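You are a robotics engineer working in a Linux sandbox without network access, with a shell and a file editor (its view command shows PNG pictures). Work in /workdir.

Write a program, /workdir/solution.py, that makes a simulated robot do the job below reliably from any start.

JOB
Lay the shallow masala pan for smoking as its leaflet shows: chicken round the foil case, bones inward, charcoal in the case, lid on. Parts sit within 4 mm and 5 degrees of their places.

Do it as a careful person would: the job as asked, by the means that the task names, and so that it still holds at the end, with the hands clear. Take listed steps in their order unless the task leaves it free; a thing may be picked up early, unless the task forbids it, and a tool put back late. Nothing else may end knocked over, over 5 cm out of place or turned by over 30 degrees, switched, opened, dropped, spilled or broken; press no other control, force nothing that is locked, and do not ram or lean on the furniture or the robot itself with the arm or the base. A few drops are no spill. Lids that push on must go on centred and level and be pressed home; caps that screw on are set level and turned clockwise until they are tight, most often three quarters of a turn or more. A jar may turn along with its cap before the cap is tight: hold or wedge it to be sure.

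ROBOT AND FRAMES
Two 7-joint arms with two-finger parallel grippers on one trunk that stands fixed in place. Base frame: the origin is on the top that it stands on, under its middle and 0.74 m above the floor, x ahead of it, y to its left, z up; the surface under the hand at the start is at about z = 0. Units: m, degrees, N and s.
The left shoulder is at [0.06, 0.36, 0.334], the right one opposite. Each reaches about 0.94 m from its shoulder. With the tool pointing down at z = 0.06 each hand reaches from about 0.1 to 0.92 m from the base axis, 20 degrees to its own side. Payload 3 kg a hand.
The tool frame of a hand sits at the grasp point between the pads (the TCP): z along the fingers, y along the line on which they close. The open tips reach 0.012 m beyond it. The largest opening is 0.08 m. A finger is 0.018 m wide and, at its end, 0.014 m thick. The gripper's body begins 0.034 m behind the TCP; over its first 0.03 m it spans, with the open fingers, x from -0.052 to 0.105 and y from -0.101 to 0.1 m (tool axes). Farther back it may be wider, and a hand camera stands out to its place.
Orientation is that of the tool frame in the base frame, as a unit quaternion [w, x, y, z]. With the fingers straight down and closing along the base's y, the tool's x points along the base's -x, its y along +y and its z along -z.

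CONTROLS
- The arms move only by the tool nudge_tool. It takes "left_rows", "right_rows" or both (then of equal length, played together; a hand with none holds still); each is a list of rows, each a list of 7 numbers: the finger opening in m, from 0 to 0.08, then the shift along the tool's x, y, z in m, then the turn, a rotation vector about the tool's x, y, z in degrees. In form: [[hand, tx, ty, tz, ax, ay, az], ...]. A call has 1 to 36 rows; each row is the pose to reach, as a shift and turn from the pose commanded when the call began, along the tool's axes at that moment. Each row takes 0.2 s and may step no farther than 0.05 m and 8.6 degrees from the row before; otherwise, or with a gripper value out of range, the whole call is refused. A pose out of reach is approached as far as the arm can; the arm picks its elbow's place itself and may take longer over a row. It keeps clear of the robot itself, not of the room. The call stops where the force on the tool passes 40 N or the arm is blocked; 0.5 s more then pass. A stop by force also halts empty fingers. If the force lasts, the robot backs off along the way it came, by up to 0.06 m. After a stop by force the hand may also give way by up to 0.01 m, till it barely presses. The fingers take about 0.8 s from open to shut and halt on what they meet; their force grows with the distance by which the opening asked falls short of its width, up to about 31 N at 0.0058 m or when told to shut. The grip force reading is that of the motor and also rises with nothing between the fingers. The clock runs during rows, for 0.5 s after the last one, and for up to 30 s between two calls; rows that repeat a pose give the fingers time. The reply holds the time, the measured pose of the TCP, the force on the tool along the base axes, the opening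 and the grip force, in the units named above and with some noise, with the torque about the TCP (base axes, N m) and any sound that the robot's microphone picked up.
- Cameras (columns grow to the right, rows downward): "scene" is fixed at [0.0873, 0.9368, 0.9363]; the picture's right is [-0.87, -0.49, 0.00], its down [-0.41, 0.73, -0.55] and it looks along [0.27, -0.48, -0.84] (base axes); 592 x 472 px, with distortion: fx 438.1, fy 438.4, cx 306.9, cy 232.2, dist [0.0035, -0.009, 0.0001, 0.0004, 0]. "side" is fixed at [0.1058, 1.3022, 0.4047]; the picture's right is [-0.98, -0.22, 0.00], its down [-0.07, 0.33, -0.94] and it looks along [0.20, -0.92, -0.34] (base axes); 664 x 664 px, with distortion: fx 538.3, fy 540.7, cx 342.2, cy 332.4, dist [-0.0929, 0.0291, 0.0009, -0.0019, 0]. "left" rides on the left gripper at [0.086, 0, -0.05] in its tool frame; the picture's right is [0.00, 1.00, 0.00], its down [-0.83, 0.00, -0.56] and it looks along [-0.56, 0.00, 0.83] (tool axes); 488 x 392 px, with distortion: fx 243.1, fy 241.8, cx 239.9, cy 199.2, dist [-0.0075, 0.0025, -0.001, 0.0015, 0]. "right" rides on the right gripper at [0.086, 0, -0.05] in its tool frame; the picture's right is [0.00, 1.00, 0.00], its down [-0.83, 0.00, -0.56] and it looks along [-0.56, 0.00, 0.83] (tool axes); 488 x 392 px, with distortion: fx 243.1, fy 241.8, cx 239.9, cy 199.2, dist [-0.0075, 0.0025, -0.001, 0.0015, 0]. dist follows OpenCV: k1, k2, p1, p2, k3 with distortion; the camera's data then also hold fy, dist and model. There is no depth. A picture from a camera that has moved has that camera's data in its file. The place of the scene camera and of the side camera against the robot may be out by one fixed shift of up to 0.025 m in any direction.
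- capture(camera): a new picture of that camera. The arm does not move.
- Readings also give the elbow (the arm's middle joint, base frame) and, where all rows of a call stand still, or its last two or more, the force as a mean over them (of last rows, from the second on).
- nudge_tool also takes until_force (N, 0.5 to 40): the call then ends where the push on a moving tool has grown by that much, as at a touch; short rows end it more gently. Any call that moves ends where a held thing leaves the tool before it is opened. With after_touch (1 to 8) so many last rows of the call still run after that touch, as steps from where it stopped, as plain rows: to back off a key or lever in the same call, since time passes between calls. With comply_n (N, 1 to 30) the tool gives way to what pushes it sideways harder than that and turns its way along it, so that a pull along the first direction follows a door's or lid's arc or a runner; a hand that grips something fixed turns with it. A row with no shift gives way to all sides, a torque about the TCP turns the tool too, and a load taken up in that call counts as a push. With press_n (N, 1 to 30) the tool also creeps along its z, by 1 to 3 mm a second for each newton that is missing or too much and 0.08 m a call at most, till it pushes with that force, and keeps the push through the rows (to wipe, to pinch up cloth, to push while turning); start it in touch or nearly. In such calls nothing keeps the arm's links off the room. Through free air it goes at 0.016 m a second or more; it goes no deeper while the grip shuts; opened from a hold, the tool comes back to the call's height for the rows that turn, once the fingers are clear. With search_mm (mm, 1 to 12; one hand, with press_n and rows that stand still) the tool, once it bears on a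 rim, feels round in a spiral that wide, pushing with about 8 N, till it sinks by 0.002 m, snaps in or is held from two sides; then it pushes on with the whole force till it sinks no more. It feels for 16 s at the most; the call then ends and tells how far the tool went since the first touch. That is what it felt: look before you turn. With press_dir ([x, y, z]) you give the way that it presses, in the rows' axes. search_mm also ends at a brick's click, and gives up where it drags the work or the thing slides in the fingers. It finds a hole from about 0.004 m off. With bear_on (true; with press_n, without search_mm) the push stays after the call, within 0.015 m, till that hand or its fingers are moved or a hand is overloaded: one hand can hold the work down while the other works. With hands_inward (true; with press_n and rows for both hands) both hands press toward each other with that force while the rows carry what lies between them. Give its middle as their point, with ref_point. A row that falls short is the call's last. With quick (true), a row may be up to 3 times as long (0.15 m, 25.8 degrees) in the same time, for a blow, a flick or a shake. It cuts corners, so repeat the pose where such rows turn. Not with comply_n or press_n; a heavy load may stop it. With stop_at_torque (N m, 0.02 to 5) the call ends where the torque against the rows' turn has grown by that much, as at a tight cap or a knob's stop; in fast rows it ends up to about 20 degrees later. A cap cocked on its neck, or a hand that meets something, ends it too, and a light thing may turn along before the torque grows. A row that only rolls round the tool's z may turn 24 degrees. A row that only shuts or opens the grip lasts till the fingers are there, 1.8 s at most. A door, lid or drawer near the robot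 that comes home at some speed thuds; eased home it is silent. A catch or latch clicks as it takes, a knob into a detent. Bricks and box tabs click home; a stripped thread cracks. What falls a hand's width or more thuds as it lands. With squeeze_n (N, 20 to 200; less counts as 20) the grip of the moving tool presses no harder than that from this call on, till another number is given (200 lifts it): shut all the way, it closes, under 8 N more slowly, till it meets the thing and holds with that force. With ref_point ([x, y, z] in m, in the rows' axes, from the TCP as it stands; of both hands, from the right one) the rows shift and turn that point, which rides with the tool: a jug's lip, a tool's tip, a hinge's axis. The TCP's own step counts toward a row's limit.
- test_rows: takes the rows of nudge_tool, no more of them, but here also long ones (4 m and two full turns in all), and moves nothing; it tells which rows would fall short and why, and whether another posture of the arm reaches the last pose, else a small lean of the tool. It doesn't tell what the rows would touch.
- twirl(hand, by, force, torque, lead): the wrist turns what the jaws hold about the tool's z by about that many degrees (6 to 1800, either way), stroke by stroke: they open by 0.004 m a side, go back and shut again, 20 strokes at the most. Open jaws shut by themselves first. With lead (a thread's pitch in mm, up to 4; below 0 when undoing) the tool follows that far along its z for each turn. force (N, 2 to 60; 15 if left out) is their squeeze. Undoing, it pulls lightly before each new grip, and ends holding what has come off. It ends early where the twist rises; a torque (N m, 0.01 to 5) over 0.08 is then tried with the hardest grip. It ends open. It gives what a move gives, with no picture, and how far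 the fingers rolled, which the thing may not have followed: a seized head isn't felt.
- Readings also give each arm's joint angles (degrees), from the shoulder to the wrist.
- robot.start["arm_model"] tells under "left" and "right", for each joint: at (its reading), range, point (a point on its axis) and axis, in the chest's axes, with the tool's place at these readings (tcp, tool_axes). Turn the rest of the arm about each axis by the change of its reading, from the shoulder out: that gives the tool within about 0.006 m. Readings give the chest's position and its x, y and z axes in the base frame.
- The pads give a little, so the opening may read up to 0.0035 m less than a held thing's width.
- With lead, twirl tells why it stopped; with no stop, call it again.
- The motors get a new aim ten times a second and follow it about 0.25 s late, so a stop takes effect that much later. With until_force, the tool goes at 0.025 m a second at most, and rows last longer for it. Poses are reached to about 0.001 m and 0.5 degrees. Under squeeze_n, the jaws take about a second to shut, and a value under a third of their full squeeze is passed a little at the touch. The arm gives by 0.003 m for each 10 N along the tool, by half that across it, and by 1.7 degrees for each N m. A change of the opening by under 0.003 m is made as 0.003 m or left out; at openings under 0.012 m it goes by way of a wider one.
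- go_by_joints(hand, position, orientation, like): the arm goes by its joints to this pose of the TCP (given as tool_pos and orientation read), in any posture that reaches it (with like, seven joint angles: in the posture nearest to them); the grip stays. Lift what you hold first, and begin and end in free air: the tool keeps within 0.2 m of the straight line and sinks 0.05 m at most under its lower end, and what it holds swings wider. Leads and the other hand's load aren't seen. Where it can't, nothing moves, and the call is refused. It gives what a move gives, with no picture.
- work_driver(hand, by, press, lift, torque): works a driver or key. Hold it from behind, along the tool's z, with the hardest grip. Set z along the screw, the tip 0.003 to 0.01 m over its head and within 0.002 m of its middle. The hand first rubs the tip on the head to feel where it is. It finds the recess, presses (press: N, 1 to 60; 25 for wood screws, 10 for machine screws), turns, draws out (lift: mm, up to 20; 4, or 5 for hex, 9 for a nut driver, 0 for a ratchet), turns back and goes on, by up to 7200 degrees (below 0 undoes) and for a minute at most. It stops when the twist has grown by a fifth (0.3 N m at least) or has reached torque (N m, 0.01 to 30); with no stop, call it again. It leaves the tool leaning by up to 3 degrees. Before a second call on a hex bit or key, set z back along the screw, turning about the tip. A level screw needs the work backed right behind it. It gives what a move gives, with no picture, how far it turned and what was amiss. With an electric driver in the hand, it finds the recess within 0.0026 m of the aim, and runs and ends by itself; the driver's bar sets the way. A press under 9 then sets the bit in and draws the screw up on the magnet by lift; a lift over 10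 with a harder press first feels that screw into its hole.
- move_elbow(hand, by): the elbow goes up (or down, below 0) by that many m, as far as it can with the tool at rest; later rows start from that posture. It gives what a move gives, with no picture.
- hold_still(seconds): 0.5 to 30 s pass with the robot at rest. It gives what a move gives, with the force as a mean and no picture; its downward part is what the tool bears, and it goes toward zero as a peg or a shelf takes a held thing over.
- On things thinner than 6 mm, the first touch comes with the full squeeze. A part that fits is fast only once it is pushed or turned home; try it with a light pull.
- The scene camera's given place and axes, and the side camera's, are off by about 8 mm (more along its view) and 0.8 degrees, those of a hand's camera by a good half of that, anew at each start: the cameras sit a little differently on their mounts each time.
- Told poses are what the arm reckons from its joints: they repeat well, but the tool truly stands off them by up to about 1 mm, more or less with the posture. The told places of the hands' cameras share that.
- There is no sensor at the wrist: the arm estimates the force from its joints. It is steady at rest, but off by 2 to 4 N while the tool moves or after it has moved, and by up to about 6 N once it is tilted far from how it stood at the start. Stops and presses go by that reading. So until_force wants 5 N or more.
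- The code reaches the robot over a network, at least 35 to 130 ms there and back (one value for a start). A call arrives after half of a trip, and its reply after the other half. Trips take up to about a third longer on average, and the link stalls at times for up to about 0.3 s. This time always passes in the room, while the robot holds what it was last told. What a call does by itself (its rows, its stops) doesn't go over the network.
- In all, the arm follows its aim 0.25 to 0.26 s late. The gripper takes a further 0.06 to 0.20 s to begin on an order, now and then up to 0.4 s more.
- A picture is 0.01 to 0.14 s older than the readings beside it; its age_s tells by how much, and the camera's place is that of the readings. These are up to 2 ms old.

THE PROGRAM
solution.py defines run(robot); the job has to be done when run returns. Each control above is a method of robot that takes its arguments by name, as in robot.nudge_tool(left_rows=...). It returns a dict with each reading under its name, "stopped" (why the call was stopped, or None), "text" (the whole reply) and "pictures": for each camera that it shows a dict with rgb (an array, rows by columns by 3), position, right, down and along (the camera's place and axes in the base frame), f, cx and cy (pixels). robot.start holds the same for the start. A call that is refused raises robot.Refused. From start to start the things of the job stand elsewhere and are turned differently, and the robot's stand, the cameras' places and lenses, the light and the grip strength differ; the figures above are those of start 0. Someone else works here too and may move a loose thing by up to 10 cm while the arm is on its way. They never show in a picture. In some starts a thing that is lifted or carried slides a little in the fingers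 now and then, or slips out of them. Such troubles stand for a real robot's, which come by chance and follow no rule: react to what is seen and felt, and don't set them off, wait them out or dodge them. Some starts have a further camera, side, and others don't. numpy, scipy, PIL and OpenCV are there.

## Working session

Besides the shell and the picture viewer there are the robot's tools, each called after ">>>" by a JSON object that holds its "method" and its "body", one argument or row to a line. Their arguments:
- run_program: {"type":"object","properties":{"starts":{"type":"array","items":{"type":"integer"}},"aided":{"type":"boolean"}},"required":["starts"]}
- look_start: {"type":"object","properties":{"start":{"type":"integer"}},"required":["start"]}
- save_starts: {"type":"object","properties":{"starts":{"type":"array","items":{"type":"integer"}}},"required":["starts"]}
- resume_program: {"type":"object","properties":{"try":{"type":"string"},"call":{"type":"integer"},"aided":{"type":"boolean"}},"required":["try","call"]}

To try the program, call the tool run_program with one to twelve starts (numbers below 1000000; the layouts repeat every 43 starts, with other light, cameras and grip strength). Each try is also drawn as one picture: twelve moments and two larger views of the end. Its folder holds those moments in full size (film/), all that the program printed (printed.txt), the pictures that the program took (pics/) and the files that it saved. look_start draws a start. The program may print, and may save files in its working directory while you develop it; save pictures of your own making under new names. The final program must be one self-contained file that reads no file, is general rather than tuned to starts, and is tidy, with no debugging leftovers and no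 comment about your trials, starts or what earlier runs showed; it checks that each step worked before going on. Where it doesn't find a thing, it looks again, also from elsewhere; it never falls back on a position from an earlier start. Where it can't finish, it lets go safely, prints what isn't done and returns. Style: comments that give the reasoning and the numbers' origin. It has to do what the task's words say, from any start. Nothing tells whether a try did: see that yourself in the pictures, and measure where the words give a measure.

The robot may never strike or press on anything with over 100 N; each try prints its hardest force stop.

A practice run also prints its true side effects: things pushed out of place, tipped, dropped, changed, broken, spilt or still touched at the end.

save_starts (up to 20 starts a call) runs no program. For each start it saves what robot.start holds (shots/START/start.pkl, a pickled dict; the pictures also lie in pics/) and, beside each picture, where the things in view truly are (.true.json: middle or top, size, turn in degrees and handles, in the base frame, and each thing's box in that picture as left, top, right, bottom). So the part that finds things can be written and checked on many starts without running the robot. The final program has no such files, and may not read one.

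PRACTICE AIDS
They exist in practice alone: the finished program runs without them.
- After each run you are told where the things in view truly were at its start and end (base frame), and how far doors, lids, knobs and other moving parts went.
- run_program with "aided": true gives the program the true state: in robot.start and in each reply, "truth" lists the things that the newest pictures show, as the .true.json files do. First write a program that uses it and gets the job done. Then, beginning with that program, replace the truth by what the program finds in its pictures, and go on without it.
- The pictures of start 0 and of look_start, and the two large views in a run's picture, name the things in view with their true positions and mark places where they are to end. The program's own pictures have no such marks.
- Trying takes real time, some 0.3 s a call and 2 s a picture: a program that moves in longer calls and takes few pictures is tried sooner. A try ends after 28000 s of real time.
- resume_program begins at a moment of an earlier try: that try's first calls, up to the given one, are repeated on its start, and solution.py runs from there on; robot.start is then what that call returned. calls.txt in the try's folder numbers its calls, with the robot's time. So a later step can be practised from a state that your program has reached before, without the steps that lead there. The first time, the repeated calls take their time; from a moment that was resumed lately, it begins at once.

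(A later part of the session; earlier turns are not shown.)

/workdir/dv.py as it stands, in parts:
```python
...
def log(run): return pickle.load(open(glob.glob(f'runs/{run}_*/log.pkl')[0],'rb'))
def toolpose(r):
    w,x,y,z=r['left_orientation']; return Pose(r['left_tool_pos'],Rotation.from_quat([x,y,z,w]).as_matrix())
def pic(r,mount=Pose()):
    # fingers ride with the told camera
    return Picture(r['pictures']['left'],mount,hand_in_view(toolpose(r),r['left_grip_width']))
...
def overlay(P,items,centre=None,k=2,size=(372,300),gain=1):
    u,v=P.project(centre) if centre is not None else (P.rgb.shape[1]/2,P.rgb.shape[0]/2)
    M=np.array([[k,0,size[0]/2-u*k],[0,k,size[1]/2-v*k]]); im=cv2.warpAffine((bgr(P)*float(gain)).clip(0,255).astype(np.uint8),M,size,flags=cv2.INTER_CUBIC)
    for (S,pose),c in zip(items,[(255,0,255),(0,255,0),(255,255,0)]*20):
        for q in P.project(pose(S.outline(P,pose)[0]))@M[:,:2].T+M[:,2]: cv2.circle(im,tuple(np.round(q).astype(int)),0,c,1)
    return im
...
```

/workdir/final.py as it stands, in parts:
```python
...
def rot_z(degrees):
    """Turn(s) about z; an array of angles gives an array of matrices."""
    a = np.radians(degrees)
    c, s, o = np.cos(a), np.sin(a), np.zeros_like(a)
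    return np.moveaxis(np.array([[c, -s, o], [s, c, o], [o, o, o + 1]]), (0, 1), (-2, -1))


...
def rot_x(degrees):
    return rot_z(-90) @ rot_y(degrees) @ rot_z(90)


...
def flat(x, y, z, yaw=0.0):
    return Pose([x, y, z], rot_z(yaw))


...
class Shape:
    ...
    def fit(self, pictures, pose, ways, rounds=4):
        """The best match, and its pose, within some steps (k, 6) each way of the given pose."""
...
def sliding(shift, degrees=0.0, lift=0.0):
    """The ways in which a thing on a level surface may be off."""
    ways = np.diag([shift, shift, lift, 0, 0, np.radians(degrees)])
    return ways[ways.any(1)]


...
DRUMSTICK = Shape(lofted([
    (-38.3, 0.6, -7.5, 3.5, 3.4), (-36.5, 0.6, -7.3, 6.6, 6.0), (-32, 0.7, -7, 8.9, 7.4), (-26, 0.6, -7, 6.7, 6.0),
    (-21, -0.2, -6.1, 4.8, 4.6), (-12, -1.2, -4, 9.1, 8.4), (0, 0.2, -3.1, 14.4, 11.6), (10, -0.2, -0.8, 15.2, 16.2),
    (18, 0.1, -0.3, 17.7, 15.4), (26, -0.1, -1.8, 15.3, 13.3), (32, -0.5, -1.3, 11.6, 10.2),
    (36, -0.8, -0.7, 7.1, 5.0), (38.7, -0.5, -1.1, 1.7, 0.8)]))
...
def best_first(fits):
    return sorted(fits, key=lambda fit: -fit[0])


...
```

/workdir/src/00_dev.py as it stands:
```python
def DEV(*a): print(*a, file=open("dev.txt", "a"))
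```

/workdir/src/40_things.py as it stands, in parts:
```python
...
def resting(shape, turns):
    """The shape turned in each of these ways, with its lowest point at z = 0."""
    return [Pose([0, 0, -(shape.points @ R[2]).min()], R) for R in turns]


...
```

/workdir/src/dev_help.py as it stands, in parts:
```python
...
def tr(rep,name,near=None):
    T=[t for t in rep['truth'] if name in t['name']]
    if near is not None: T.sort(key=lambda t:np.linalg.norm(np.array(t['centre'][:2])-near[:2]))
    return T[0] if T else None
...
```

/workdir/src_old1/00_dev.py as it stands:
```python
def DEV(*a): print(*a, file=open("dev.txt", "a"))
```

```bash
cd /workdir && cat runs/038*/o.txt | tr -s ' ' | cut -c1-130
```

```text
drag 1 0.04 z 0.047 0.046 [-1.0, -1.8, 7.2] tilt 0 -> 0 yaw -10.0 -10.0 moved [ 6. 34. 0.] 0.019
drag 1 0.04 z 0.047 0.047 [-0.6, -2.3, 7.7] tilt 0 -> 0 yaw -10.0 -9.0 moved [ 4. 23. 0.] 0.019
drag 1 0.04 z 0.047 0.046 [-1.0, -3.2, 5.7] tilt 0 -> 0 yaw -9.0 -9.0 moved [ 6. 34. 0.] 0.019
drag -1 0.04 z 0.047 0.046 [-0.4, 2.5, 5.6] tilt 0 -> 0 yaw -9.0 -16.0 moved [ -5. -32. 0.] 0.019
drag -1 0.04 z 0.047 0.049 [-1.8, 2.2, 9.4] tilt 0 -> 47 yaw -16.0 -19.0 moved [ -6. -22. 1.] 0.02
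drag -1 0.04 z 0.050 0.050 [0.3, 2.9, 8.2] tilt 47 -> 47 yaw -19.0 -19.0 moved [-13. -37. 0.] 0.02
drag 1 0.03 z 0.049 0.046 [-0.3, -1.5, 4.9] tilt 47 -> 0 yaw -19.0 -18.0 moved [ 5. 16. -1.] 0.019
drag 1 0.03 z 0.047 0.047 [-1.6, -0.9, 7.8] tilt 0 -> 0 yaw -18.0 -17.0 moved [ 3. 13. 0.] 0.019
drag 1 0.03 z 0.046 0.048 [-1.4, -1.9, 8.8] tilt 0 -> 0 yaw -17.0 -17.0 moved [ 2. 11. 0.] 0.019
drag -1 0.03 z 0.047 0.046 [-1.1, 2.9, 6.9] tilt 0 -> 0 yaw -17.0 -26.0 moved [ -6. -19. 0.] 0.019
drag -1 0.03 z 0.046 0.048 [0.9, 1.8, 4.6] tilt 0 -> 0 yaw -26.0 -26.0 moved [-4. -8. 0.] 0.019
drag -1 0.03 z 0.046 0.046 [-1.2, 3.0, 5.4] tilt 0 -> 0 yaw -26.0 -32.0 moved [-10. -20. 0.] 0.019
roll 1 30 0 0.0338 0.0334 False tilt 0 -> 0 yaw -32.0 -1.0 at [29. -7. -0.]
roll 1 30 0 0.0334 0.0334 False tilt 0 -> 0 yaw -1.0 -2.0 at [ 27. -12. -0.]
roll 1 30 0 0.0338 0.0338 False tilt 0 -> 0 yaw -2.0 -1.0 at [29. -9. -0.]
roll -1 30 0 0.0319 0.0319 False tilt 0 -> 0 yaw -1.0 0.0 at [30. 13. -0.]
roll -1 30 0 0.0319 0.0319 False tilt 0 -> 47 yaw 0.0 0.0 at [29. -3. 1.]
roll -1 30 0 0.03 0.03 False tilt 47 -> 84 yaw 0.0 -1.0 at [25. 1. -2.]
roll 1 40 0.016 0.03 0.0296 False tilt 84 -> 153 yaw -1.0 -12.0 at [ 28. -24. -6.]
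roll 1 40 0.016 0.0327 0.0327 True tilt 153 -> 153 yaw -12.0 -3.0 at [ 26. -15. -6.]
roll 1 40 0.016 0.0327 0.0327 True tilt 153 -> 153 yaw -3.0 -2.0 at [ 27. -14. -6.]
roll -1 40 0.016 0.0327 0.0327 False tilt 153 -> 115 yaw -2.0 13.0 at [28. 21. -4.]
roll -1 40 0.016 0.0315 0.0315 True tilt 115 -> 115 yaw 13.0 -2.0 at [28. -1. -4.]
roll -1 40 0.016 0.0315 0.0315 True tilt 115 -> 0 yaw -2.0 14.0 at [26. 39. -0.]
roll 1 55 0.04 0.0338 0.0338 True tilt 0 -> 153 yaw 14.0 -36.0 at [ 9. -46. -6.]
roll 1 55 0.04 0.0327 0.0323 True tilt 153 -> 156 yaw -36.0 -8.0 at [29. -6. -4.]
roll 1 55 0.04 0.0331 0.0331 True tilt 156 -> 0 yaw -8.0 -32.0 at [ 15. -47. -0.]
roll -1 55 0.04 0.0319 0.0319 True tilt 0 -> 0 yaw -32.0 18.0 at [22. 19. -0.]
roll -1 55 0.04 0.0319 0.0319 True tilt 0 -> 0 yaw 18.0 10.0 at [31. 17. -0.]
roll -1 55 0.04 0.0319 0.0319 True tilt 0 -> 0 yaw 10.0 19.0 at [25. 21. -0.]
drag 1 0.04 z 0.046 0.046 [-0.2, -1.6, 4.7] tilt 0 -> 0 yaw 9.0 9.0 moved [-4. 33. 0.] 0.019
drag 1 0.04 z 0.046 0.047 [-0.3, -2.0, 8.7] tilt 0 -> 0 yaw 9.0 10.0 moved [-2. 21. 0.] 0.019
drag 1 0.04 z 0.046 0.046 [-0.9, -2.7, 8.8] tilt 0 -> 0 yaw 10.0 11.0 moved [-5. 27. 0.] 0.019
drag -1 0.04 z 0.046 0.046 [-1.7, 2.0, 6.2] tilt 0 -> 0 yaw 11.0 3.0 moved [ 7. -29. 0.] 0.019
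drag -1 0.04 z 0.046 0.045 [-0.5, 1.3, 6.3] tilt 0 -> 0 yaw 3.0 -8.0 moved [ 3. -30. 0.] 0.019
drag -1 0.04 z 0.046 0.046 [0.1, 1.1, 5.8] tilt 0 -> 0 yaw -8.0 -20.0 moved [ -3. -29. 0.] 0.019
drag 1 0.03 z 0.047 0.046 [0.0, -0.9, 3.1] tilt 0 -> 0 yaw -20.0 -19.0 moved [ 9. 24. 0.] 0.019
drag 1 0.03 z 0.046 0.046 [-1.9, -1.6, 5.8] tilt 0 -> 0 yaw -19.0 -15.0 moved [ 7. 17. 0.] 0.019
drag 1 0.03 z 0.046 0.046 [-1.0, 0.1, 1.1] tilt 0 -> 0 yaw -15.0 -15.0 moved [ 6. 20. 0.] 0.019
drag -1 0.03 z 0.046 0.047 [-0.6, 1.1, 6.6] tilt 0 -> 0 yaw -15.0 -19.0 moved [ -3. -13. 0.] 0.019
drag -1 0.03 z 0.046 0.047 [-0.1, 0.9, 7.2] tilt 0 -> 0 yaw -19.0 -18.0 moved [ -3. -10. 0.] 0.019
drag -1 0.03 z 0.046 0.046 [0.7, 1.6, 6.6] tilt 0 -> 0 yaw -18.0 -27.0 moved [ -6. -20. 0.] 0.019
roll 1 30 0 0.0334 0.0333 False tilt 0 -> 0 yaw -27.0 -2.0 at [28. -6. -0.]
roll 1 30 0 0.0335 0.0333 False tilt 0 -> 0 yaw -2.0 -2.0 at [30. -8. -0.]
roll 1 30 0 0.0331 0.0331 False tilt 0 -> 0 yaw -2.0 1.0 at [26. -8. -0.]
roll -1 30 0 0.0313 0.0311 False tilt 0 -> 49 yaw 1.0 2.0 at [29. -3. 1.]
roll -1 30 0 0.0299 0.0296 False tilt 49 -> 84 yaw 2.0 0.0 at [25. -1. -2.]
roll -1 30 0 0.029 0.0285 False tilt 84 -> 115 yaw 0.0 4.0 at [27. 4. -4.]
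roll 1 40 0.016 0.0287 0.0287 True tilt 115 -> 153 yaw 4.0 -16.0 at [ 26. -26. -6.]
roll 1 40 0.016 0.0321 0.0321 True tilt 153 -> 153 yaw -16.0 -4.0 at [ 27. -16. -6.]
roll 1 40 0.016 0.0321 0.0315 True tilt 153 -> 115 yaw -4.0 6.0 at [29. -7. -4.]
roll -1 40 0.016 0.0309 0.0309 False tilt 115 -> 0 yaw 6.0 13.0 at [29. 36. -0.]
roll -1 40 0.016 0.0316 0.0309 False tilt 0 -> 47 yaw 13.0 3.0 at [29. 1. 1.]
roll -1 40 0.016 0.0296 0.0296 False tilt 47 -> 84 yaw 3.0 4.0 at [28. 2. -2.]
roll 1 55 0.04 0.0295 0.0294 True tilt 84 -> 115 yaw 4.0 0.0 at [ 30. -12. -4.]
roll 1 55 0.04 0.0287 0.0286 True tilt 115 -> 156 yaw 0.0 -25.0 at [ 26. -33. -4.]
roll 1 55 0.04 0.0324 0.0324 True tilt 156 -> 0 yaw -25.0 -31.0 at [ 14. -43. -0.]
roll -1 55 0.04 0.0311 0.0311 False tilt 0 -> 0 yaw -31.0 23.0 at [27. 15. -0.]
roll -1 55 0.04 0.0309 0.0309 False tilt 0 -> 47 yaw 23.0 -4.0 at [40. 3. 1.]
roll -1 55 0.04 0.0296 0.0296 False tilt 47 -> 0 yaw -4.0 25.0 at [21. 22. -0.]
```

```bash
cd /workdir && cat > q8.py <<'EOF'
from dv import *
import pickle
ims=[]; D=[]
for s in (12,15):
    Ls=pickle.load(open(f'runs/038_start{s}/log.pkl','rb'))
    # mount from upright drumsticks is not available: use told camera, fit absorbs the shift
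    for k,(tag,r) in enumerate(Ls):
        if not tag.endswith('top'): continue
        Ps=[pic(Ls[k-1][1]),pic(r)]; t=tr(r,'drumstick',toolpose(r).p); res=[]
        for roll in range(-180,180,30):
            rest=resting(DRUMSTICK,[rot_x(roll)])[0]
            g=flat(*t['centre'][:2],0.004,t['yaw'])@rest
            m,F=DRUMSTICK.fit(Ps[1:],g,sliding(0.008,12))
            ways=np.array([[.002,0,0,0,0,0],[0,.002,0,0,0,0],[0,0,0,*(F.R[:,0]*0.26)],[0,0,0,*(rot_z(F.yaw)[:,1]*0.25)],[0,0,0,0,0,0.06]])
            for _ in range(2): m,F=DRUMSTICK.fit(Ps[1:],F,ways,3); ways=ways/2
            res.append((m,F))
        res=best_first(res); e=lambda F:Rotation.from_matrix(F.R).as_euler('xyz',degrees=True).round()
        print(s,tag,t['tilt'],'z %.3f'%t['centre'][2],t['foot_top_z'],*['%.2f %s'%(m,e(F)[:2]) for m,F in res[:3]])
        if t['tilt'] not in [d for d in D]: D.append(t['tilt']); ims.append(overlay(Ps[1],[(DRUMSTICK,res[0][1])],res[0][1].p,2.2,(200,300)))
cv2.imwrite('v/a.png',np.hstack(ims)); print(D)
EOF
python3 q8.py | tr -s ' '
```

```text
12 drag 4 top 47 z 0.020 [-0.005, 0.045] 1.28 [57. -1.] 1.18 [133. -9.] 1.18 [71. -4.]
12 drag 5 top 47 z 0.020 [-0.005, 0.045] 1.17 [22. -1.] 1.15 [144. -7.] 1.14 [60. -1.]
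12 roll 4 top 47 z 0.020 [-0.005, 0.045] 1.16 [63. 1.] 1.14 [81. -0.] 1.12 [143. -7.]
12 roll 5 top 84 z 0.017 [-0.009, 0.043] 1.19 [100. 0.] 1.18 [74. 1.] 1.16 [67. 2.]
12 roll 6 top 153 z 0.013 [-0.017, 0.044] 1.16 [146. -14.] 1.14 [132. -12.] 1.10 [-161. -5.]
12 roll 7 top 153 z 0.013 [-0.017, 0.044] 1.13 [131. -13.] 1.09 [149. -11.] 1.07 [-160. -7.]
12 roll 8 top 153 z 0.013 [-0.017, 0.044] 1.11 [148. -10.] 1.10 [132. -12.] 1.10 [173. -9.]
12 roll 9 top 115 z 0.015 [-0.015, 0.046] 1.21 [ 95. -11.] 1.18 [114. -9.] 1.12 [ 71. -12.]
12 roll 10 top 115 z 0.015 [-0.015, 0.046] 1.12 [100. -13.] 1.11 [61. -9.] 1.11 [ 77. -16.]
12 roll 12 top 153 z 0.013 [-0.017, 0.044] 1.15 [-131. -3.] 1.12 [-179. -7.] 1.11 [158. -8.]
12 roll 13 top 156 z 0.015 [-0.016, 0.046] 1.12 [-149. -0.] 1.12 [-125. -14.] 1.11 [-145. 0.]
15 roll 3 top 49 z 0.020 [-0.005, 0.045] 1.13 [98. 1.] 1.12 [76. 4.] 1.08 [61. 3.]
15 roll 4 top 84 z 0.017 [-0.009, 0.043] 1.10 [67. 6.] 1.09 [89. 5.] 1.09 [68. 6.]
15 roll 5 top 115 z 0.015 [-0.015, 0.046] 1.21 [81. -0.] 1.17 [61. -2.] 1.16 [100. -2.]
15 roll 6 top 153 z 0.013 [-0.017, 0.044] 1.15 [130. -6.] 1.13 [115. -3.] 1.12 [63. -1.]
15 roll 7 top 153 z 0.013 [-0.017, 0.044] 1.16 [128. -4.] 1.14 [130. -6.] 1.11 [-125. -2.]
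15 roll 8 top 115 z 0.015 [-0.015, 0.046] 1.18 [85. -3.] 1.17 [100. -3.] 1.15 [106. -3.]
15 roll 10 top 47 z 0.020 [-0.005, 0.045] 1.15 [87. 1.] 1.15 [110. -1.] 1.14 [80. 3.]
15 roll 11 top 84 z 0.017 [-0.009, 0.043] 1.10 [68. 5.] 1.08 [68. 4.] 1.08 [89. 6.]
15 roll 12 top 115 z 0.015 [-0.015, 0.046] 1.20 [80. -1.] 1.18 [103. -4.] 1.15 [61. -3.]
15 roll 13 top 156 z 0.015 [-0.016, 0.046] 1.10 [-128. -8.] 1.07 [-122. -5.] 1.07 [143. -6.]
15 roll 16 top 47 z 0.020 [-0.005, 0.045] 1.19 [72. 3.] 1.14 [57. 3.] 1.14 [87. 3.]
[47, 84, 153, 115, 156, 49]
```

View /workdir/v/a.png

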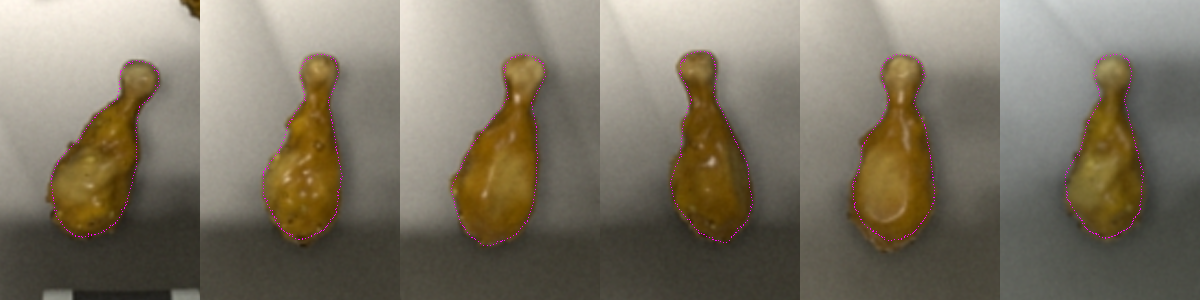

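```bash
cd /workdir && ls . src && cat build.sh exp.sh sm.sh dl.sh && cat src/10_base.py src/20_motion.py
```

```text
.:
__pycache__
a1.py
a2.py
a3.py
a4.py
a5.py
a6.py
a7.py
a8.py
a9.py
aik.py
build.sh
c1.py
c2.py
c3.py
c4.py
c5.py
c5.txt
c6.py
c7.py
c8.py
c9.py
coalmatch.py
d1.py
d10.py
d11.py
d12.py
d2.py
d3.py
d4.py
d5.py
d6.py
d7.py
d8.py
d9.py
dl.sh
dry.py
dump.py
dv.py
e1.py
e10.py
e11.py
e12.py
e2.py
e20.py
e21.py
e22.py
e23.py
e3.py
e4.py
e5.py
e6.py
e7.py
e8.py
e9.py
exp.sh
fake.py
final.py
holds.py
hull.py
hull2.py
hull3.py
leaf1.npy
lib.py
models.pkl
models2.pkl
mont.py
mounts026.pkl
pics
q1.py
q2.py
q3.py
q4.py
q5.py
q6.py
q7.py
q8.py
reach.py
rect.py
runs
shapefit.py
shapefit2.py
shapes.pkl
shots
show.py
sm.sh
solution.py
src
src_old1
start0
t1.py
t2.py
t3.py
t4.py
t5.py
truth.py
v
x1.py
x2.py
x3.py
x_probe.py
z1.py

src:
00_dev.py
10_base.py
20_motion.py
30_picture.py
31_shapes.py
32_spotting.py
40_things.py
41_eyes.py
42_cook.py
dev_help.py
dev_run.py
#!/bin/bash
# build.sh [final]
cd /workdir; cat src/10_base.py src/20_motion.py src/3*.py src/4*.py > final.py
if [ "$1" = final ]; then cp final.py solution.py; else cat final.py src/dev_run.py $1 > solution.py; fi
python3 -m py_compile solution.py; python3 -m pyflakes final.py 2>/dev/null; wc -l solution.py
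#!/bin/bash
# usage: exp.sh experiment.py  -> solution.py
cd /workdir; cat src/00_dev.py src/10_base.py src/20_motion.py $(ls src/3*.py src/4*.py 2>/dev/null) src/dev_help.py $1 > solution.py; python3 -m py_compile solution.py
#!/bin/bash
# sm.sh RUN : one line per laid thing, and troubles
for d in runs/$1*; do echo "== $d $(tail -1 $d/dev.txt)"; sed 's/np.float64//g' $d/dev.txt | grep -E "LAID|!!|FIND|passed its limit" | grep -v '!! advance' | awk -v s="$(grep SURVEYED $d/dev.txt | cut -d' ' -f1)" '$1>s || /!!/' | sed -E 's/ [0-9]+s +/ /; s/seen \[ *([^ ]+) +([^ ]+) +[^ ]+ *\] \[ *[^ ]+ +[^ ]+ +([^ ]+) *\]/s(\1 \2 \3)/; s/TRUE \[ *([^ ]+) +([^ ]+) +[^ ]+ *\] yaw ([^ ]+) tilt ([0-9]+)/T(\1 \2 \3 t\4)/; s/LAID //; s/drumstick/dr/; s/nudge.*STOPPED.*/40N/' | cut -c1-90 | paste -sd'|' ; done
#!/bin/bash
# dl.sh RUN : high-level log
grep -hvE '^[0-9]+ [0-9]+s +(nudge|go_by|picture)' runs/$1*/dev.txt | sed 's/np.float64//g' | cut -c1-${2:-190}
from collections import namedtuple
from copy import copy
from functools import cached_property

import cv2
import numpy as np
from scipy import ndimage
from scipy.optimize import least_squares
from scipy.spatial.distance import cdist
from scipy.spatial.transform import Rotation


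class Failed(Exception):
    """A step that could not be done."""


class Setback(Failed):
    """A step that went amiss, and that a new look and a new try may mend."""


# ---------------------------------------------------------------- geometry

def rot_z(degrees):
    """Turn(s) about z; an array of angles gives an array of matrices."""
    a = np.radians(degrees)
    c, s, o = np.cos(a), np.sin(a), np.zeros_like(a)
    return np.moveaxis(np.array([[c, -s, o], [s, c, o], [o, o, o + 1]]), (0, 1), (-2, -1))


def rot_y(degrees):
    a = np.radians(degrees)
    c, s, o = np.cos(a), np.sin(a), np.zeros_like(a)
    return np.moveaxis(np.array([[c, o, s], [o, o + 1, o], [-s, o, c]]), (0, 1), (-2, -1))


def rot_x(degrees):
    return rot_z(-90) @ rot_y(degrees) @ rot_z(90)


def rot_vec(radians):
    return cv2.Rodrigues(np.asarray(radians, float))[0]


class Pose:
    """A place p and a turn R. a @ b chains poses; pose(points) carries points."""

    def __init__(self, p=(0, 0, 0), R=np.eye(3)):
        self.p, self.R = np.array(p, float), np.array(R, float)

    def __matmul__(self, other):
        return Pose(self(other.p), self.R @ other.R)

    def __call__(self, points):
        return np.asarray(points) @ self.R.T + self.p

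    def inv(self):
        return Pose(-self.R.T @ self.p, self.R.T)

    def shifted(self, by):
        return Pose(self.p + by, self.R)

    def at_height(self, z):
        return Pose([self.p[0], self.p[1], z], self.R)

    def nudged(self, step):
        """Shifted by step[:3] and turned about its own origin by step[3:] (outer axes)."""
        return Pose(self.p + step[:3], rot_vec(step[3:]) @ self.R)

    def toward(self, other, count):
        """So many even steps along the straight way to another pose."""
        change = np.r_[other.p - self.p, Rotation.from_matrix(other.R @ self.R.T).as_rotvec()]
        return [self.nudged(change * (i + 1) / count) for i in range(count)]

    def gap(self, other):
        """Distance in m and angle in degrees to another pose."""
        angle = Rotation.from_matrix(self.R.T @ other.R).magnitude()
        return float(np.linalg.norm(self.p - other.p)), float(np.degrees(angle))

    @property
    def yaw(self):
        return heading(self.R[:, 0])


def heading(vector):
    return float(np.degrees(np.arctan2(vector[1], vector[0])))


def apart(a, b):
    """The level distance between two points."""
    return float(np.hypot(a[0] - b[0], a[1] - b[1]))


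def flat(x, y, z, yaw=0.0):
    return Pose([x, y, z], rot_z(yaw))


def pointing_down(yaw, lean=0.0):
    """Tool axes with the fingers down and the hand's camera out toward the heading yaw.

    A positive lean tips the hand away from that heading, which lifts the camera.
    """
    return rot_z(yaw) @ rot_y(-lean) @ np.diag([1.0, -1.0, -1.0])


def circle(radius, z, count):
    a = np.linspace(0, 2 * np.pi, count, endpoint=False)
    return np.c_[radius * np.cos(a), radius * np.sin(a), np.full(count, z)]


def segment_distance(points, a, b):
    """Distance of points (..., n, 3) from the segment(s) a-b (..., 3)."""
    a, b = np.asarray(a, float)[..., None, :], np.asarray(b, float)[..., None, :]
    t = ((points - a) * (b - a)).sum(-1) / ((b - a) ** 2).sum(-1)
    return np.linalg.norm(points - a - np.clip(t, 0, 1)[..., None] * (b - a), axis=-1)


def thinned(points, spacing):
    """One of the points for each cube of that size."""
    return points[np.unique(np.round(points / spacing), axis=0, return_index=True)[1]]


# ---------------------------------------------------------------- the arms

# The chain of start["arm_model"] with all joints at zero: axes alternate between z and y.
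UPPER_ARM = np.array([0.0825, 0.0, 0.316])
FOREARM = np.array([-0.0825, 0.0, 0.384])
WRIST_TO_TCP = np.array([-0.088, 0.0, 0.207])
CAMERA_AT = np.array([0.086, 0.0, -0.05])
TIP_REACH, FINGER_HALF_WIDTH, FINGER_THICKNESS = 0.012, 0.009, 0.014
TRAVEL_FLOOR = 0.080    # the pan's rim, the tallest loose thing, is 0.075 high
TRAVEL_GAP = 0.012      # kept from everything on a way by joints
MOST_ROWS = 36
NO_LOAD = np.zeros((0, 4))
WALL_X = 0.735          # where the top meets the wall behind it


def hand_balls(opening):
    """The hand as balls (x, y, z, radius) in the tool frame, from its given spans and from feeling its edges."""
    balls = []
    for side in (-1, 1):
        y = side * (opening / 2 + FINGER_THICKNESS / 2)
        balls += [(x, y, 0.005, 0.007) for x in (-0.003, 0.003)]
        balls += [(0, y + side * 0.001, -0.008, 0.009), (0, y + side * 0.005, -0.024, 0.011)]
    balls += [(x, y, -0.042, 0.0075) for x in (-0.0124, 0.0124) for y in np.linspace(-0.0905, 0.0905, 13)]
    balls += [(0, y, -0.072, 0.029) for y in np.linspace(-0.074, 0.074, 7)]
    balls += [(-0.036, 0, -0.066, 0.017), (-0.036, 0, -0.09, 0.017),      # cable plug
              (-0.047, 0, -0.051, 0.007),
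              (0.086, 0, -0.054, 0.022), (0.055, 0, -0.075, 0.012),       # camera and its stalk
              (0, 0, -0.13, 0.046), (0, 0.065, -0.128, 0.032), (0, -0.03, -0.128, 0.03),
              (0, 0, -0.18, 0.05), (0, 0, -0.225, 0.052)]                 # flange and last joint
    return np.array(balls)


class Arm:
    """One arm: its kinematics, its ways through the room and the calls that move it."""

    def __init__(self, robot, side, room):
        self.robot, self.side, self.room = robot, side, room
        model = robot.start["arm_model"][side]
        self.limits = np.array(model["range"], float)
        self.shoulder = np.array(robot.start["chest position"]) + model["point"][0]
        self.sense = np.sign(model["axis"][0][2])    # the left arm's z joints count backward
        self.load = NO_LOAD                          # balls round what the hand holds
        self.held_width = 0.0                        # how wide that was between the pads
        self.random = np.random.default_rng(0)
        self.reply = robot.start
        self.aim = self.pose                         # the commanded pose, from which rows count
        self.opening = min(self.width, 0.08)         # the commanded opening

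    # -- readings

    @property
    def pose(self):
        w, x, y, z = self.reply[self.side + "_orientation"]
        return Pose(self.reply[self.side + "_tool_pos"], Rotation.from_quat([x, y, z, w]).as_matrix())

    @property
    def joints(self):
        return np.array(self.reply[self.side + "_joint angles"], float)

    @property
    def width(self):
        return float(self.reply[self.side + "_grip_width"])

    def note(self, reply):
        """Take in a reply. The fingers keep squeezing, so they close up if the load is gone."""
        self.reply = reply
        if len(self.load) and self.width < self.held_width - 0.012:
            self.load, self.aim = NO_LOAD, self.pose
            raise Setback("it has slipped out of the fingers")

    # -- kinematics

    def frames(self, q):
        """TCP, tool axes, elbow and wrist for joint angles (n, 7)."""
        upper = rot_z(self.sense * q[:, 0]) @ rot_y(q[:, 1]) @ rot_z(self.sense * q[:, 2])
        fore = upper @ rot_y(q[:, 3])
        hand = fore @ rot_z(self.sense * q[:, 4]) @ rot_y(q[:, 5])
        elbow = self.shoulder + upper @ UPPER_ARM
        wrist = elbow + fore @ FOREARM
        return wrist + hand @ WRIST_TO_TCP, hand @ rot_z(self.sense * q[:, 6]), elbow, wrist

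    def postures(self, pose):
        """All postures for a pose: four for each angle of the last joint, NaN where there is none."""
        q7 = np.arange(self.limits[6, 0] + 2, self.limits[6, 1], 3.0)
        hand = pose.R @ rot_z(-self.sense * q7)
        span = pose.p - hand @ WRIST_TO_TCP - self.shoulder
        a, b = np.linalg.norm(UPPER_ARM), np.linalg.norm(FOREARM)
        found = []
        with np.errstate(invalid="ignore"):
            # The distance from shoulder to wrist fixes the elbow's bend; the same vector,
            # seen from the forearm and from the hand, then fixes the two wrist joints.
            q4 = np.degrees(np.arccos(((span ** 2).sum(1) - a * a - b * b) / (2 * a * b))
                            + np.arctan2(UPPER_ARM[0], UPPER_ARM[2]) - np.arctan2(FOREARM[0], FOREARM[2]))
            in_fore = rot_y(-q4) @ UPPER_ARM + FOREARM
            in_hand = np.einsum("nij,ni->nj", hand, span)
            for wrist_way in (1, -1):
                q6 = np.degrees(wrist_way * np.arccos(in_fore[:, 2] / np.hypot(in_hand[:, 0], in_hand[:, 2]))
                                - np.arctan2(in_hand[:, 0], in_hand[:, 2]))
                bent = np.einsum("nij,nj->ni", rot_y(q6), in_hand)
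                q5 = np.degrees(np.arctan2(0, in_fore[:, 0]) - np.arctan2(bent[:, 1], bent[:, 0]))
                upper = hand @ rot_y(-q6) @ rot_z(-q5) @ rot_y(-q4)
                for way in (1, -1):
                    q1 = np.degrees(np.arctan2(way * upper[:, 1, 2], way * upper[:, 0, 2]))
                    q2 = way * np.degrees(np.arccos(upper[:, 2, 2]))
                    q3 = np.degrees(np.arctan2(way * upper[:, 2, 1], -way * upper[:, 2, 0]))
                    found.append(np.c_[self.sense * q1, q2, self.sense * q3, q4, self.sense * q5, q6, q7])
        middle = self.limits.mean(1)
        return (np.vstack(found) - middle + 180) % 360 - 180 + middle

    def slack(self, q):
        """Degrees to the nearest joint limit."""
        return np.nan_to_num(np.minimum(q - self.limits[:, 0], self.limits[:, 1] - q).min(-1), nan=-1.0)

    # -- clearance

    def balls(self, q, hand):
        """Centres (n, m, 3) and radii of the hand's balls and of those round forearm and upper arm."""
        tcp, axes, elbow, wrist = self.frames(q)
        joint7 = tcp - axes[:, :, 2] * WRIST_TO_TCP[2]
        links = [(wrist + joint7) / 2] + [wrist + (elbow - wrist) * t for t in (0, 0.15, 0.3, 0.5, 0.75, 1)]
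        links.append((elbow + self.shoulder) / 2)
        centres = np.concatenate([tcp[:, None] + np.einsum("nij,mj->nmi", axes, hand[:, :3]),
                                  np.stack(links, 1)], 1)
        # The wrist and the forearm's lower part bulge to one side, hence their larger balls.
        return centres, np.r_[hand[:, 3], 0.06, 0.085, 0.09, 0.075, 0.075, 0.08, 0.11, 0.08]

    def clearance(self, q, load=None, floor=TRAVEL_FLOOR):
        """The least gap of each posture to the room, the other arm and this arm itself.

        The hand is to stay above the given floor, the links always above the loose things.
        """
        hand = np.vstack([self.load if load is None else load, hand_balls(0.08)])
        centres, radii = self.balls(q, hand)
        floors = np.where(np.arange(len(radii)) < len(hand), floor, TRAVEL_FLOOR)
        gaps = np.minimum(self.room.distance(centres), centres[..., 2] - floors) - radii
        other = self.room.arms["right" if self.side == "left" else "left"]
        theirs, their_radii = other.balls(other.joints[None], hand_balls(0.08))
        big = their_radii > 0.019
        between = cdist(centres.reshape(-1, 3), theirs[0, big]) - their_radii[big]
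        gaps = np.minimum(gaps, between.min(1).reshape(gaps.shape) - radii - 0.02)
        gaps = np.minimum(gaps, segment_distance(centres, other.shoulder * [1, 1, 0], other.shoulder) - 0.13 - radii)

        # Against itself only the hand and the wrist count: the joint limits part the rest.
        outer, outer_radii = centres[:, :-6], radii[:-6]
        cross = rot_z(self.sense * q[:, 0]) @ np.array([0, 0.065, 0])
        foot = self.shoulder * [1, 1, 0.1]
        _, _, elbow, wrist = self.frames(q)
        own = np.minimum.reduce([
            segment_distance(outer, self.shoulder * [1, 1, 0], self.shoulder) - 0.075,
            segment_distance(outer, foot - [0.01, 0, 0], foot - [0.08, 0, 0]) - 0.10,
            segment_distance(outer, self.shoulder - cross, self.shoulder + cross) - 0.07,
            segment_distance(outer, np.broadcast_to(self.shoulder, elbow.shape), elbow) - 0.07]) - outer_radii
        palm = len(hand) - 2
        folded = segment_distance(centres[:, :palm], elbow, wrist + (elbow - wrist) * 0.2) - 0.07 - radii[:palm]
        return np.minimum.reduce([gaps.min(1), own.min(1), folded.min(1)])

    # -- planning

    def options(self, stroke, load=None):
        """Postures at stroke[0] from which the arm can follow the stroke's poses, with their costs.

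        Near its own column the arm has little slack, and no one posture reaches all of
        the pan; so each stroke gets the posture that keeps farthest from the limits.
        """
        poses = [stroke[0]]
        for a, b in zip(stroke, stroke[1:]):
            poses += a.toward(b, int(np.ceil(a.gap(b)[0] / 0.03 + 1e-6)))
        after = None
        for i, pose in reversed(list(enumerate(poses))):
            q = self.postures(pose)
            q = q[self.slack(q) > 1.5]
            if len(q) and i == 0:
                q = q[self.clearance(q, load) > TRAVEL_GAP]
            elif len(q):
                q = q[self.clearance(q, NO_LOAD, floor=-1.0) > 0.002]
            # Slack beyond 15 degrees gains nothing; an elbow swung far to the side is awkward.
            cost = 12 * np.maximum(0, 15 - self.slack(q)) + 2 * np.maximum(0, np.abs(q[:, 1]) - 55)
            if after is not None:
                swing = np.abs(q[:, None] - after[0]).max(-1)
                onward = np.maximum(after[1], cost[:, None]) + np.where(swing < 22, swing ** 2 / 10, np.inf)
                cost = onward.min(1, initial=np.inf)
            after = q[np.isfinite(cost)], cost[np.isfinite(cost)]
        return after

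    def effort(self, stroke, load=None):
        """How awkward a stroke is at best; infinite if the arm can't do it."""
        return self.options(stroke, load)[1].min(initial=np.inf)

    def way_is_free(self, a, b, gap):
        q = np.linspace(a, b, int(np.abs(b - a).max() / 2.5) + 2)
        if self.clearance(q[::4]).min() < gap or self.clearance(q).min() < gap:
            return False
        # What is carried stays within 60 degrees of hanging straight down.
        return not len(self.load) or self.frames(q)[1][:, 2, 2].max() < -np.cos(np.radians(60))

    def plan(self, goal):
        """A free way in joint space: two random trees grown toward each other, then shortened."""
        start = self.joints
        gap = min(TRAVEL_GAP, self.clearance(np.array([start, goal])).min() - 0.002)
        way = [start, goal] if self.way_is_free(start, goal, gap) else None
        trees = [[[start]], [[goal]]]
        for turn in range(0 if way else 600):
            sample = start + (goal - start) * self.random.random() + self.random.normal(0, 12 + turn / 8, 7)
            sample = np.clip(sample, self.limits[:, 0] + 10, self.limits[:, 1] - 10)
            if self.clearance(sample[None])[0] < TRAVEL_GAP:
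                continue
            joined = []
            for tree in trees:
                branch = min(tree, key=lambda b: np.abs(b[-1] - sample).sum())
                if self.way_is_free(branch[-1], sample, gap):
                    tree.append(branch + [sample])
                    joined.append(branch)
            if len(joined) == 2:
                way = joined[0] + [sample] + joined[1][::-1]
                break
        i = 0
        while way and i + 2 < len(way):
            if self.way_is_free(way[i], way[i + 2], gap):
                del way[i + 1]
            else:
                i += 1
        return way

    # -- moving

    def travel(self, stroke):
        """Go by joints to stroke[0], in a posture from which the arm can follow the whole stroke."""
        distance, angle = self.aim.gap(stroke[0])
        if distance < 0.02 and angle < 15 and self.can_follow(stroke) and self.move(stroke[0]):
            return
        postures, cost = self.options(stroke)
        for _ in range(8):
            if not np.isfinite(cost).any():
                break
            goal = postures[np.argmin(cost + 0.35 * np.abs(postures - self.joints).sum(1))]
            alike = np.abs(postures - goal).max(1) < 30
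            way = self.plan(goal)
            if way and not self.follow(way):
                cost[alike] += 40
                continue
            if way and self.move(stroke[0]) and (len(stroke) == 1 or self.can_follow(stroke[1:])):
                return
            cost[alike] = np.inf
        raise Setback("the %s arm finds no way to %s" % (self.side, stroke[-1].p.round(3)))

    def follow(self, way):
        """Follow a way in joint space; False if the arm has left it.

        go_by_joints picks its own way on a long move, so it is led in short legs. Where it
        refuses a leg, rows take the hand along the same line and the arm places the elbow.
        """
        legs = [way[0]]
        for a, b in zip(way, way[1:]):
            legs += list(np.linspace(a, b, int(np.ceil(np.abs(b - a).max() / 35 + 1e-6)) + 1)[1:])
        for a, b in zip(legs, legs[1:]):
            if np.abs(self.joints - a).max() > 25:
                return False
            poses = [Pose(p, R) for p, R in zip(*self.frames(np.linspace(a, b, 4)[1:])[:2])]
            x, y, z, w = Rotation.from_matrix(poses[-1].R).as_quat().tolist()
            try:
                self.note(self.robot.go_by_joints(hand=self.side, position=poses[-1].p.tolist(),
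                                                  orientation=[w, x, y, z], like=b.tolist()))
                self.aim = self.pose
            except self.robot.Refused:
                if not self.move(*poses):
                    return False
            if self.reply["stopped"]:
                return False
        return True

    def steps(self, poses, step):
        """Even steps along straight lines from the commanded pose through the given ones."""
        steps = []
        for a, b in zip([self.aim, *poses], poses):
            distance, angle = a.gap(b)
            steps += a.toward(b, int(max(1, np.ceil(distance / step), np.ceil(angle / 7))))
        return steps

    def rows(self, steps):
        rows = [self.aim.inv() @ step for step in steps]
        return {self.side + "_rows": [[self.opening, *row.p.tolist(),
                                       *Rotation.from_matrix(row.R).as_rotvec(degrees=True).tolist()] for row in rows]}

    def can_follow(self, poses):
        reply = self.robot.test_rows(**self.rows(self.steps(poses, 0.03)[:MOST_ROWS]))
        return "every row is in reach" in reply["text"]

    def move(self, *poses, step=0.03, **limits):
        """Move in straight lines; False if the tool was stopped or fell short."""
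        steps = self.steps(poses, step)
        for first in range(0, len(steps), MOST_ROWS):
            part = steps[first:first + MOST_ROWS]
            self.note(self.robot.nudge_tool(**self.rows(part), **limits))
            distance, angle = self.pose.gap(part[-1])
            if self.reply["stopped"] or distance > 0.003 or angle > 2:
                self.aim = self.pose
                return False
            self.aim = part[-1]
        return True

    def set_grip(self, opening, **limits):
        self.opening = float(np.clip(opening, 0.0, 0.08))
        self.reply = self.robot.nudge_tool(**{self.side + "_rows": [[self.opening] + [0.0] * 6] * 2}, **limits)


def leaflet_distance(points):
    """A leaflet is a wedge behind its lower edge: 0.42 wide, 0.265 high, leaning back by 30 degrees."""
    x, y, z = np.moveaxis(points, -1, 0)
    outside = np.stack([0.5 * z - 0.866 * x, np.abs(y) - 0.21, z - 0.265])
    return np.linalg.norm(np.maximum(outside, 0), axis=0) + np.minimum(outside.max(0), 0)


class Room:
    """What the arms must keep clear of, beyond the top and the loose things on it."""

    def __init__(self, robot):
        self.arms = {side: Arm(robot, side, self) for side in ("left", "right")}
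        self.leaflets = []

    def distance(self, points):
        x, z = points[..., 0], points[..., 2]
        # The switch stands 0.015 out of the wall, from 0.38 up.
        gaps = WALL_X - x - 0.015 * (z > 0.33)
        # The mast rises from a clamp between the arms and leans back.
        gaps = np.minimum(gaps, segment_distance(points, [0, 0, 0], [-0.15, 0, 1.0]) - 0.09)
        # Until the leaflets have been seen, one may stand anywhere along the wall.
        seen = [leaflet.inv()(points) for leaflet in self.leaflets]
        return np.minimum.reduce([gaps, *map(leaflet_distance, seen or [points * [1, 0, 1] - [0.51, 0, 0]])])

    def hides(self, point, camera):
        """Whether a leaflet stands between the two."""
        sight = np.linspace(camera, point, 100)
        return any(leaflet_distance(leaflet.inv()(sight)).min() < 0 for leaflet in self.leaflets)
```

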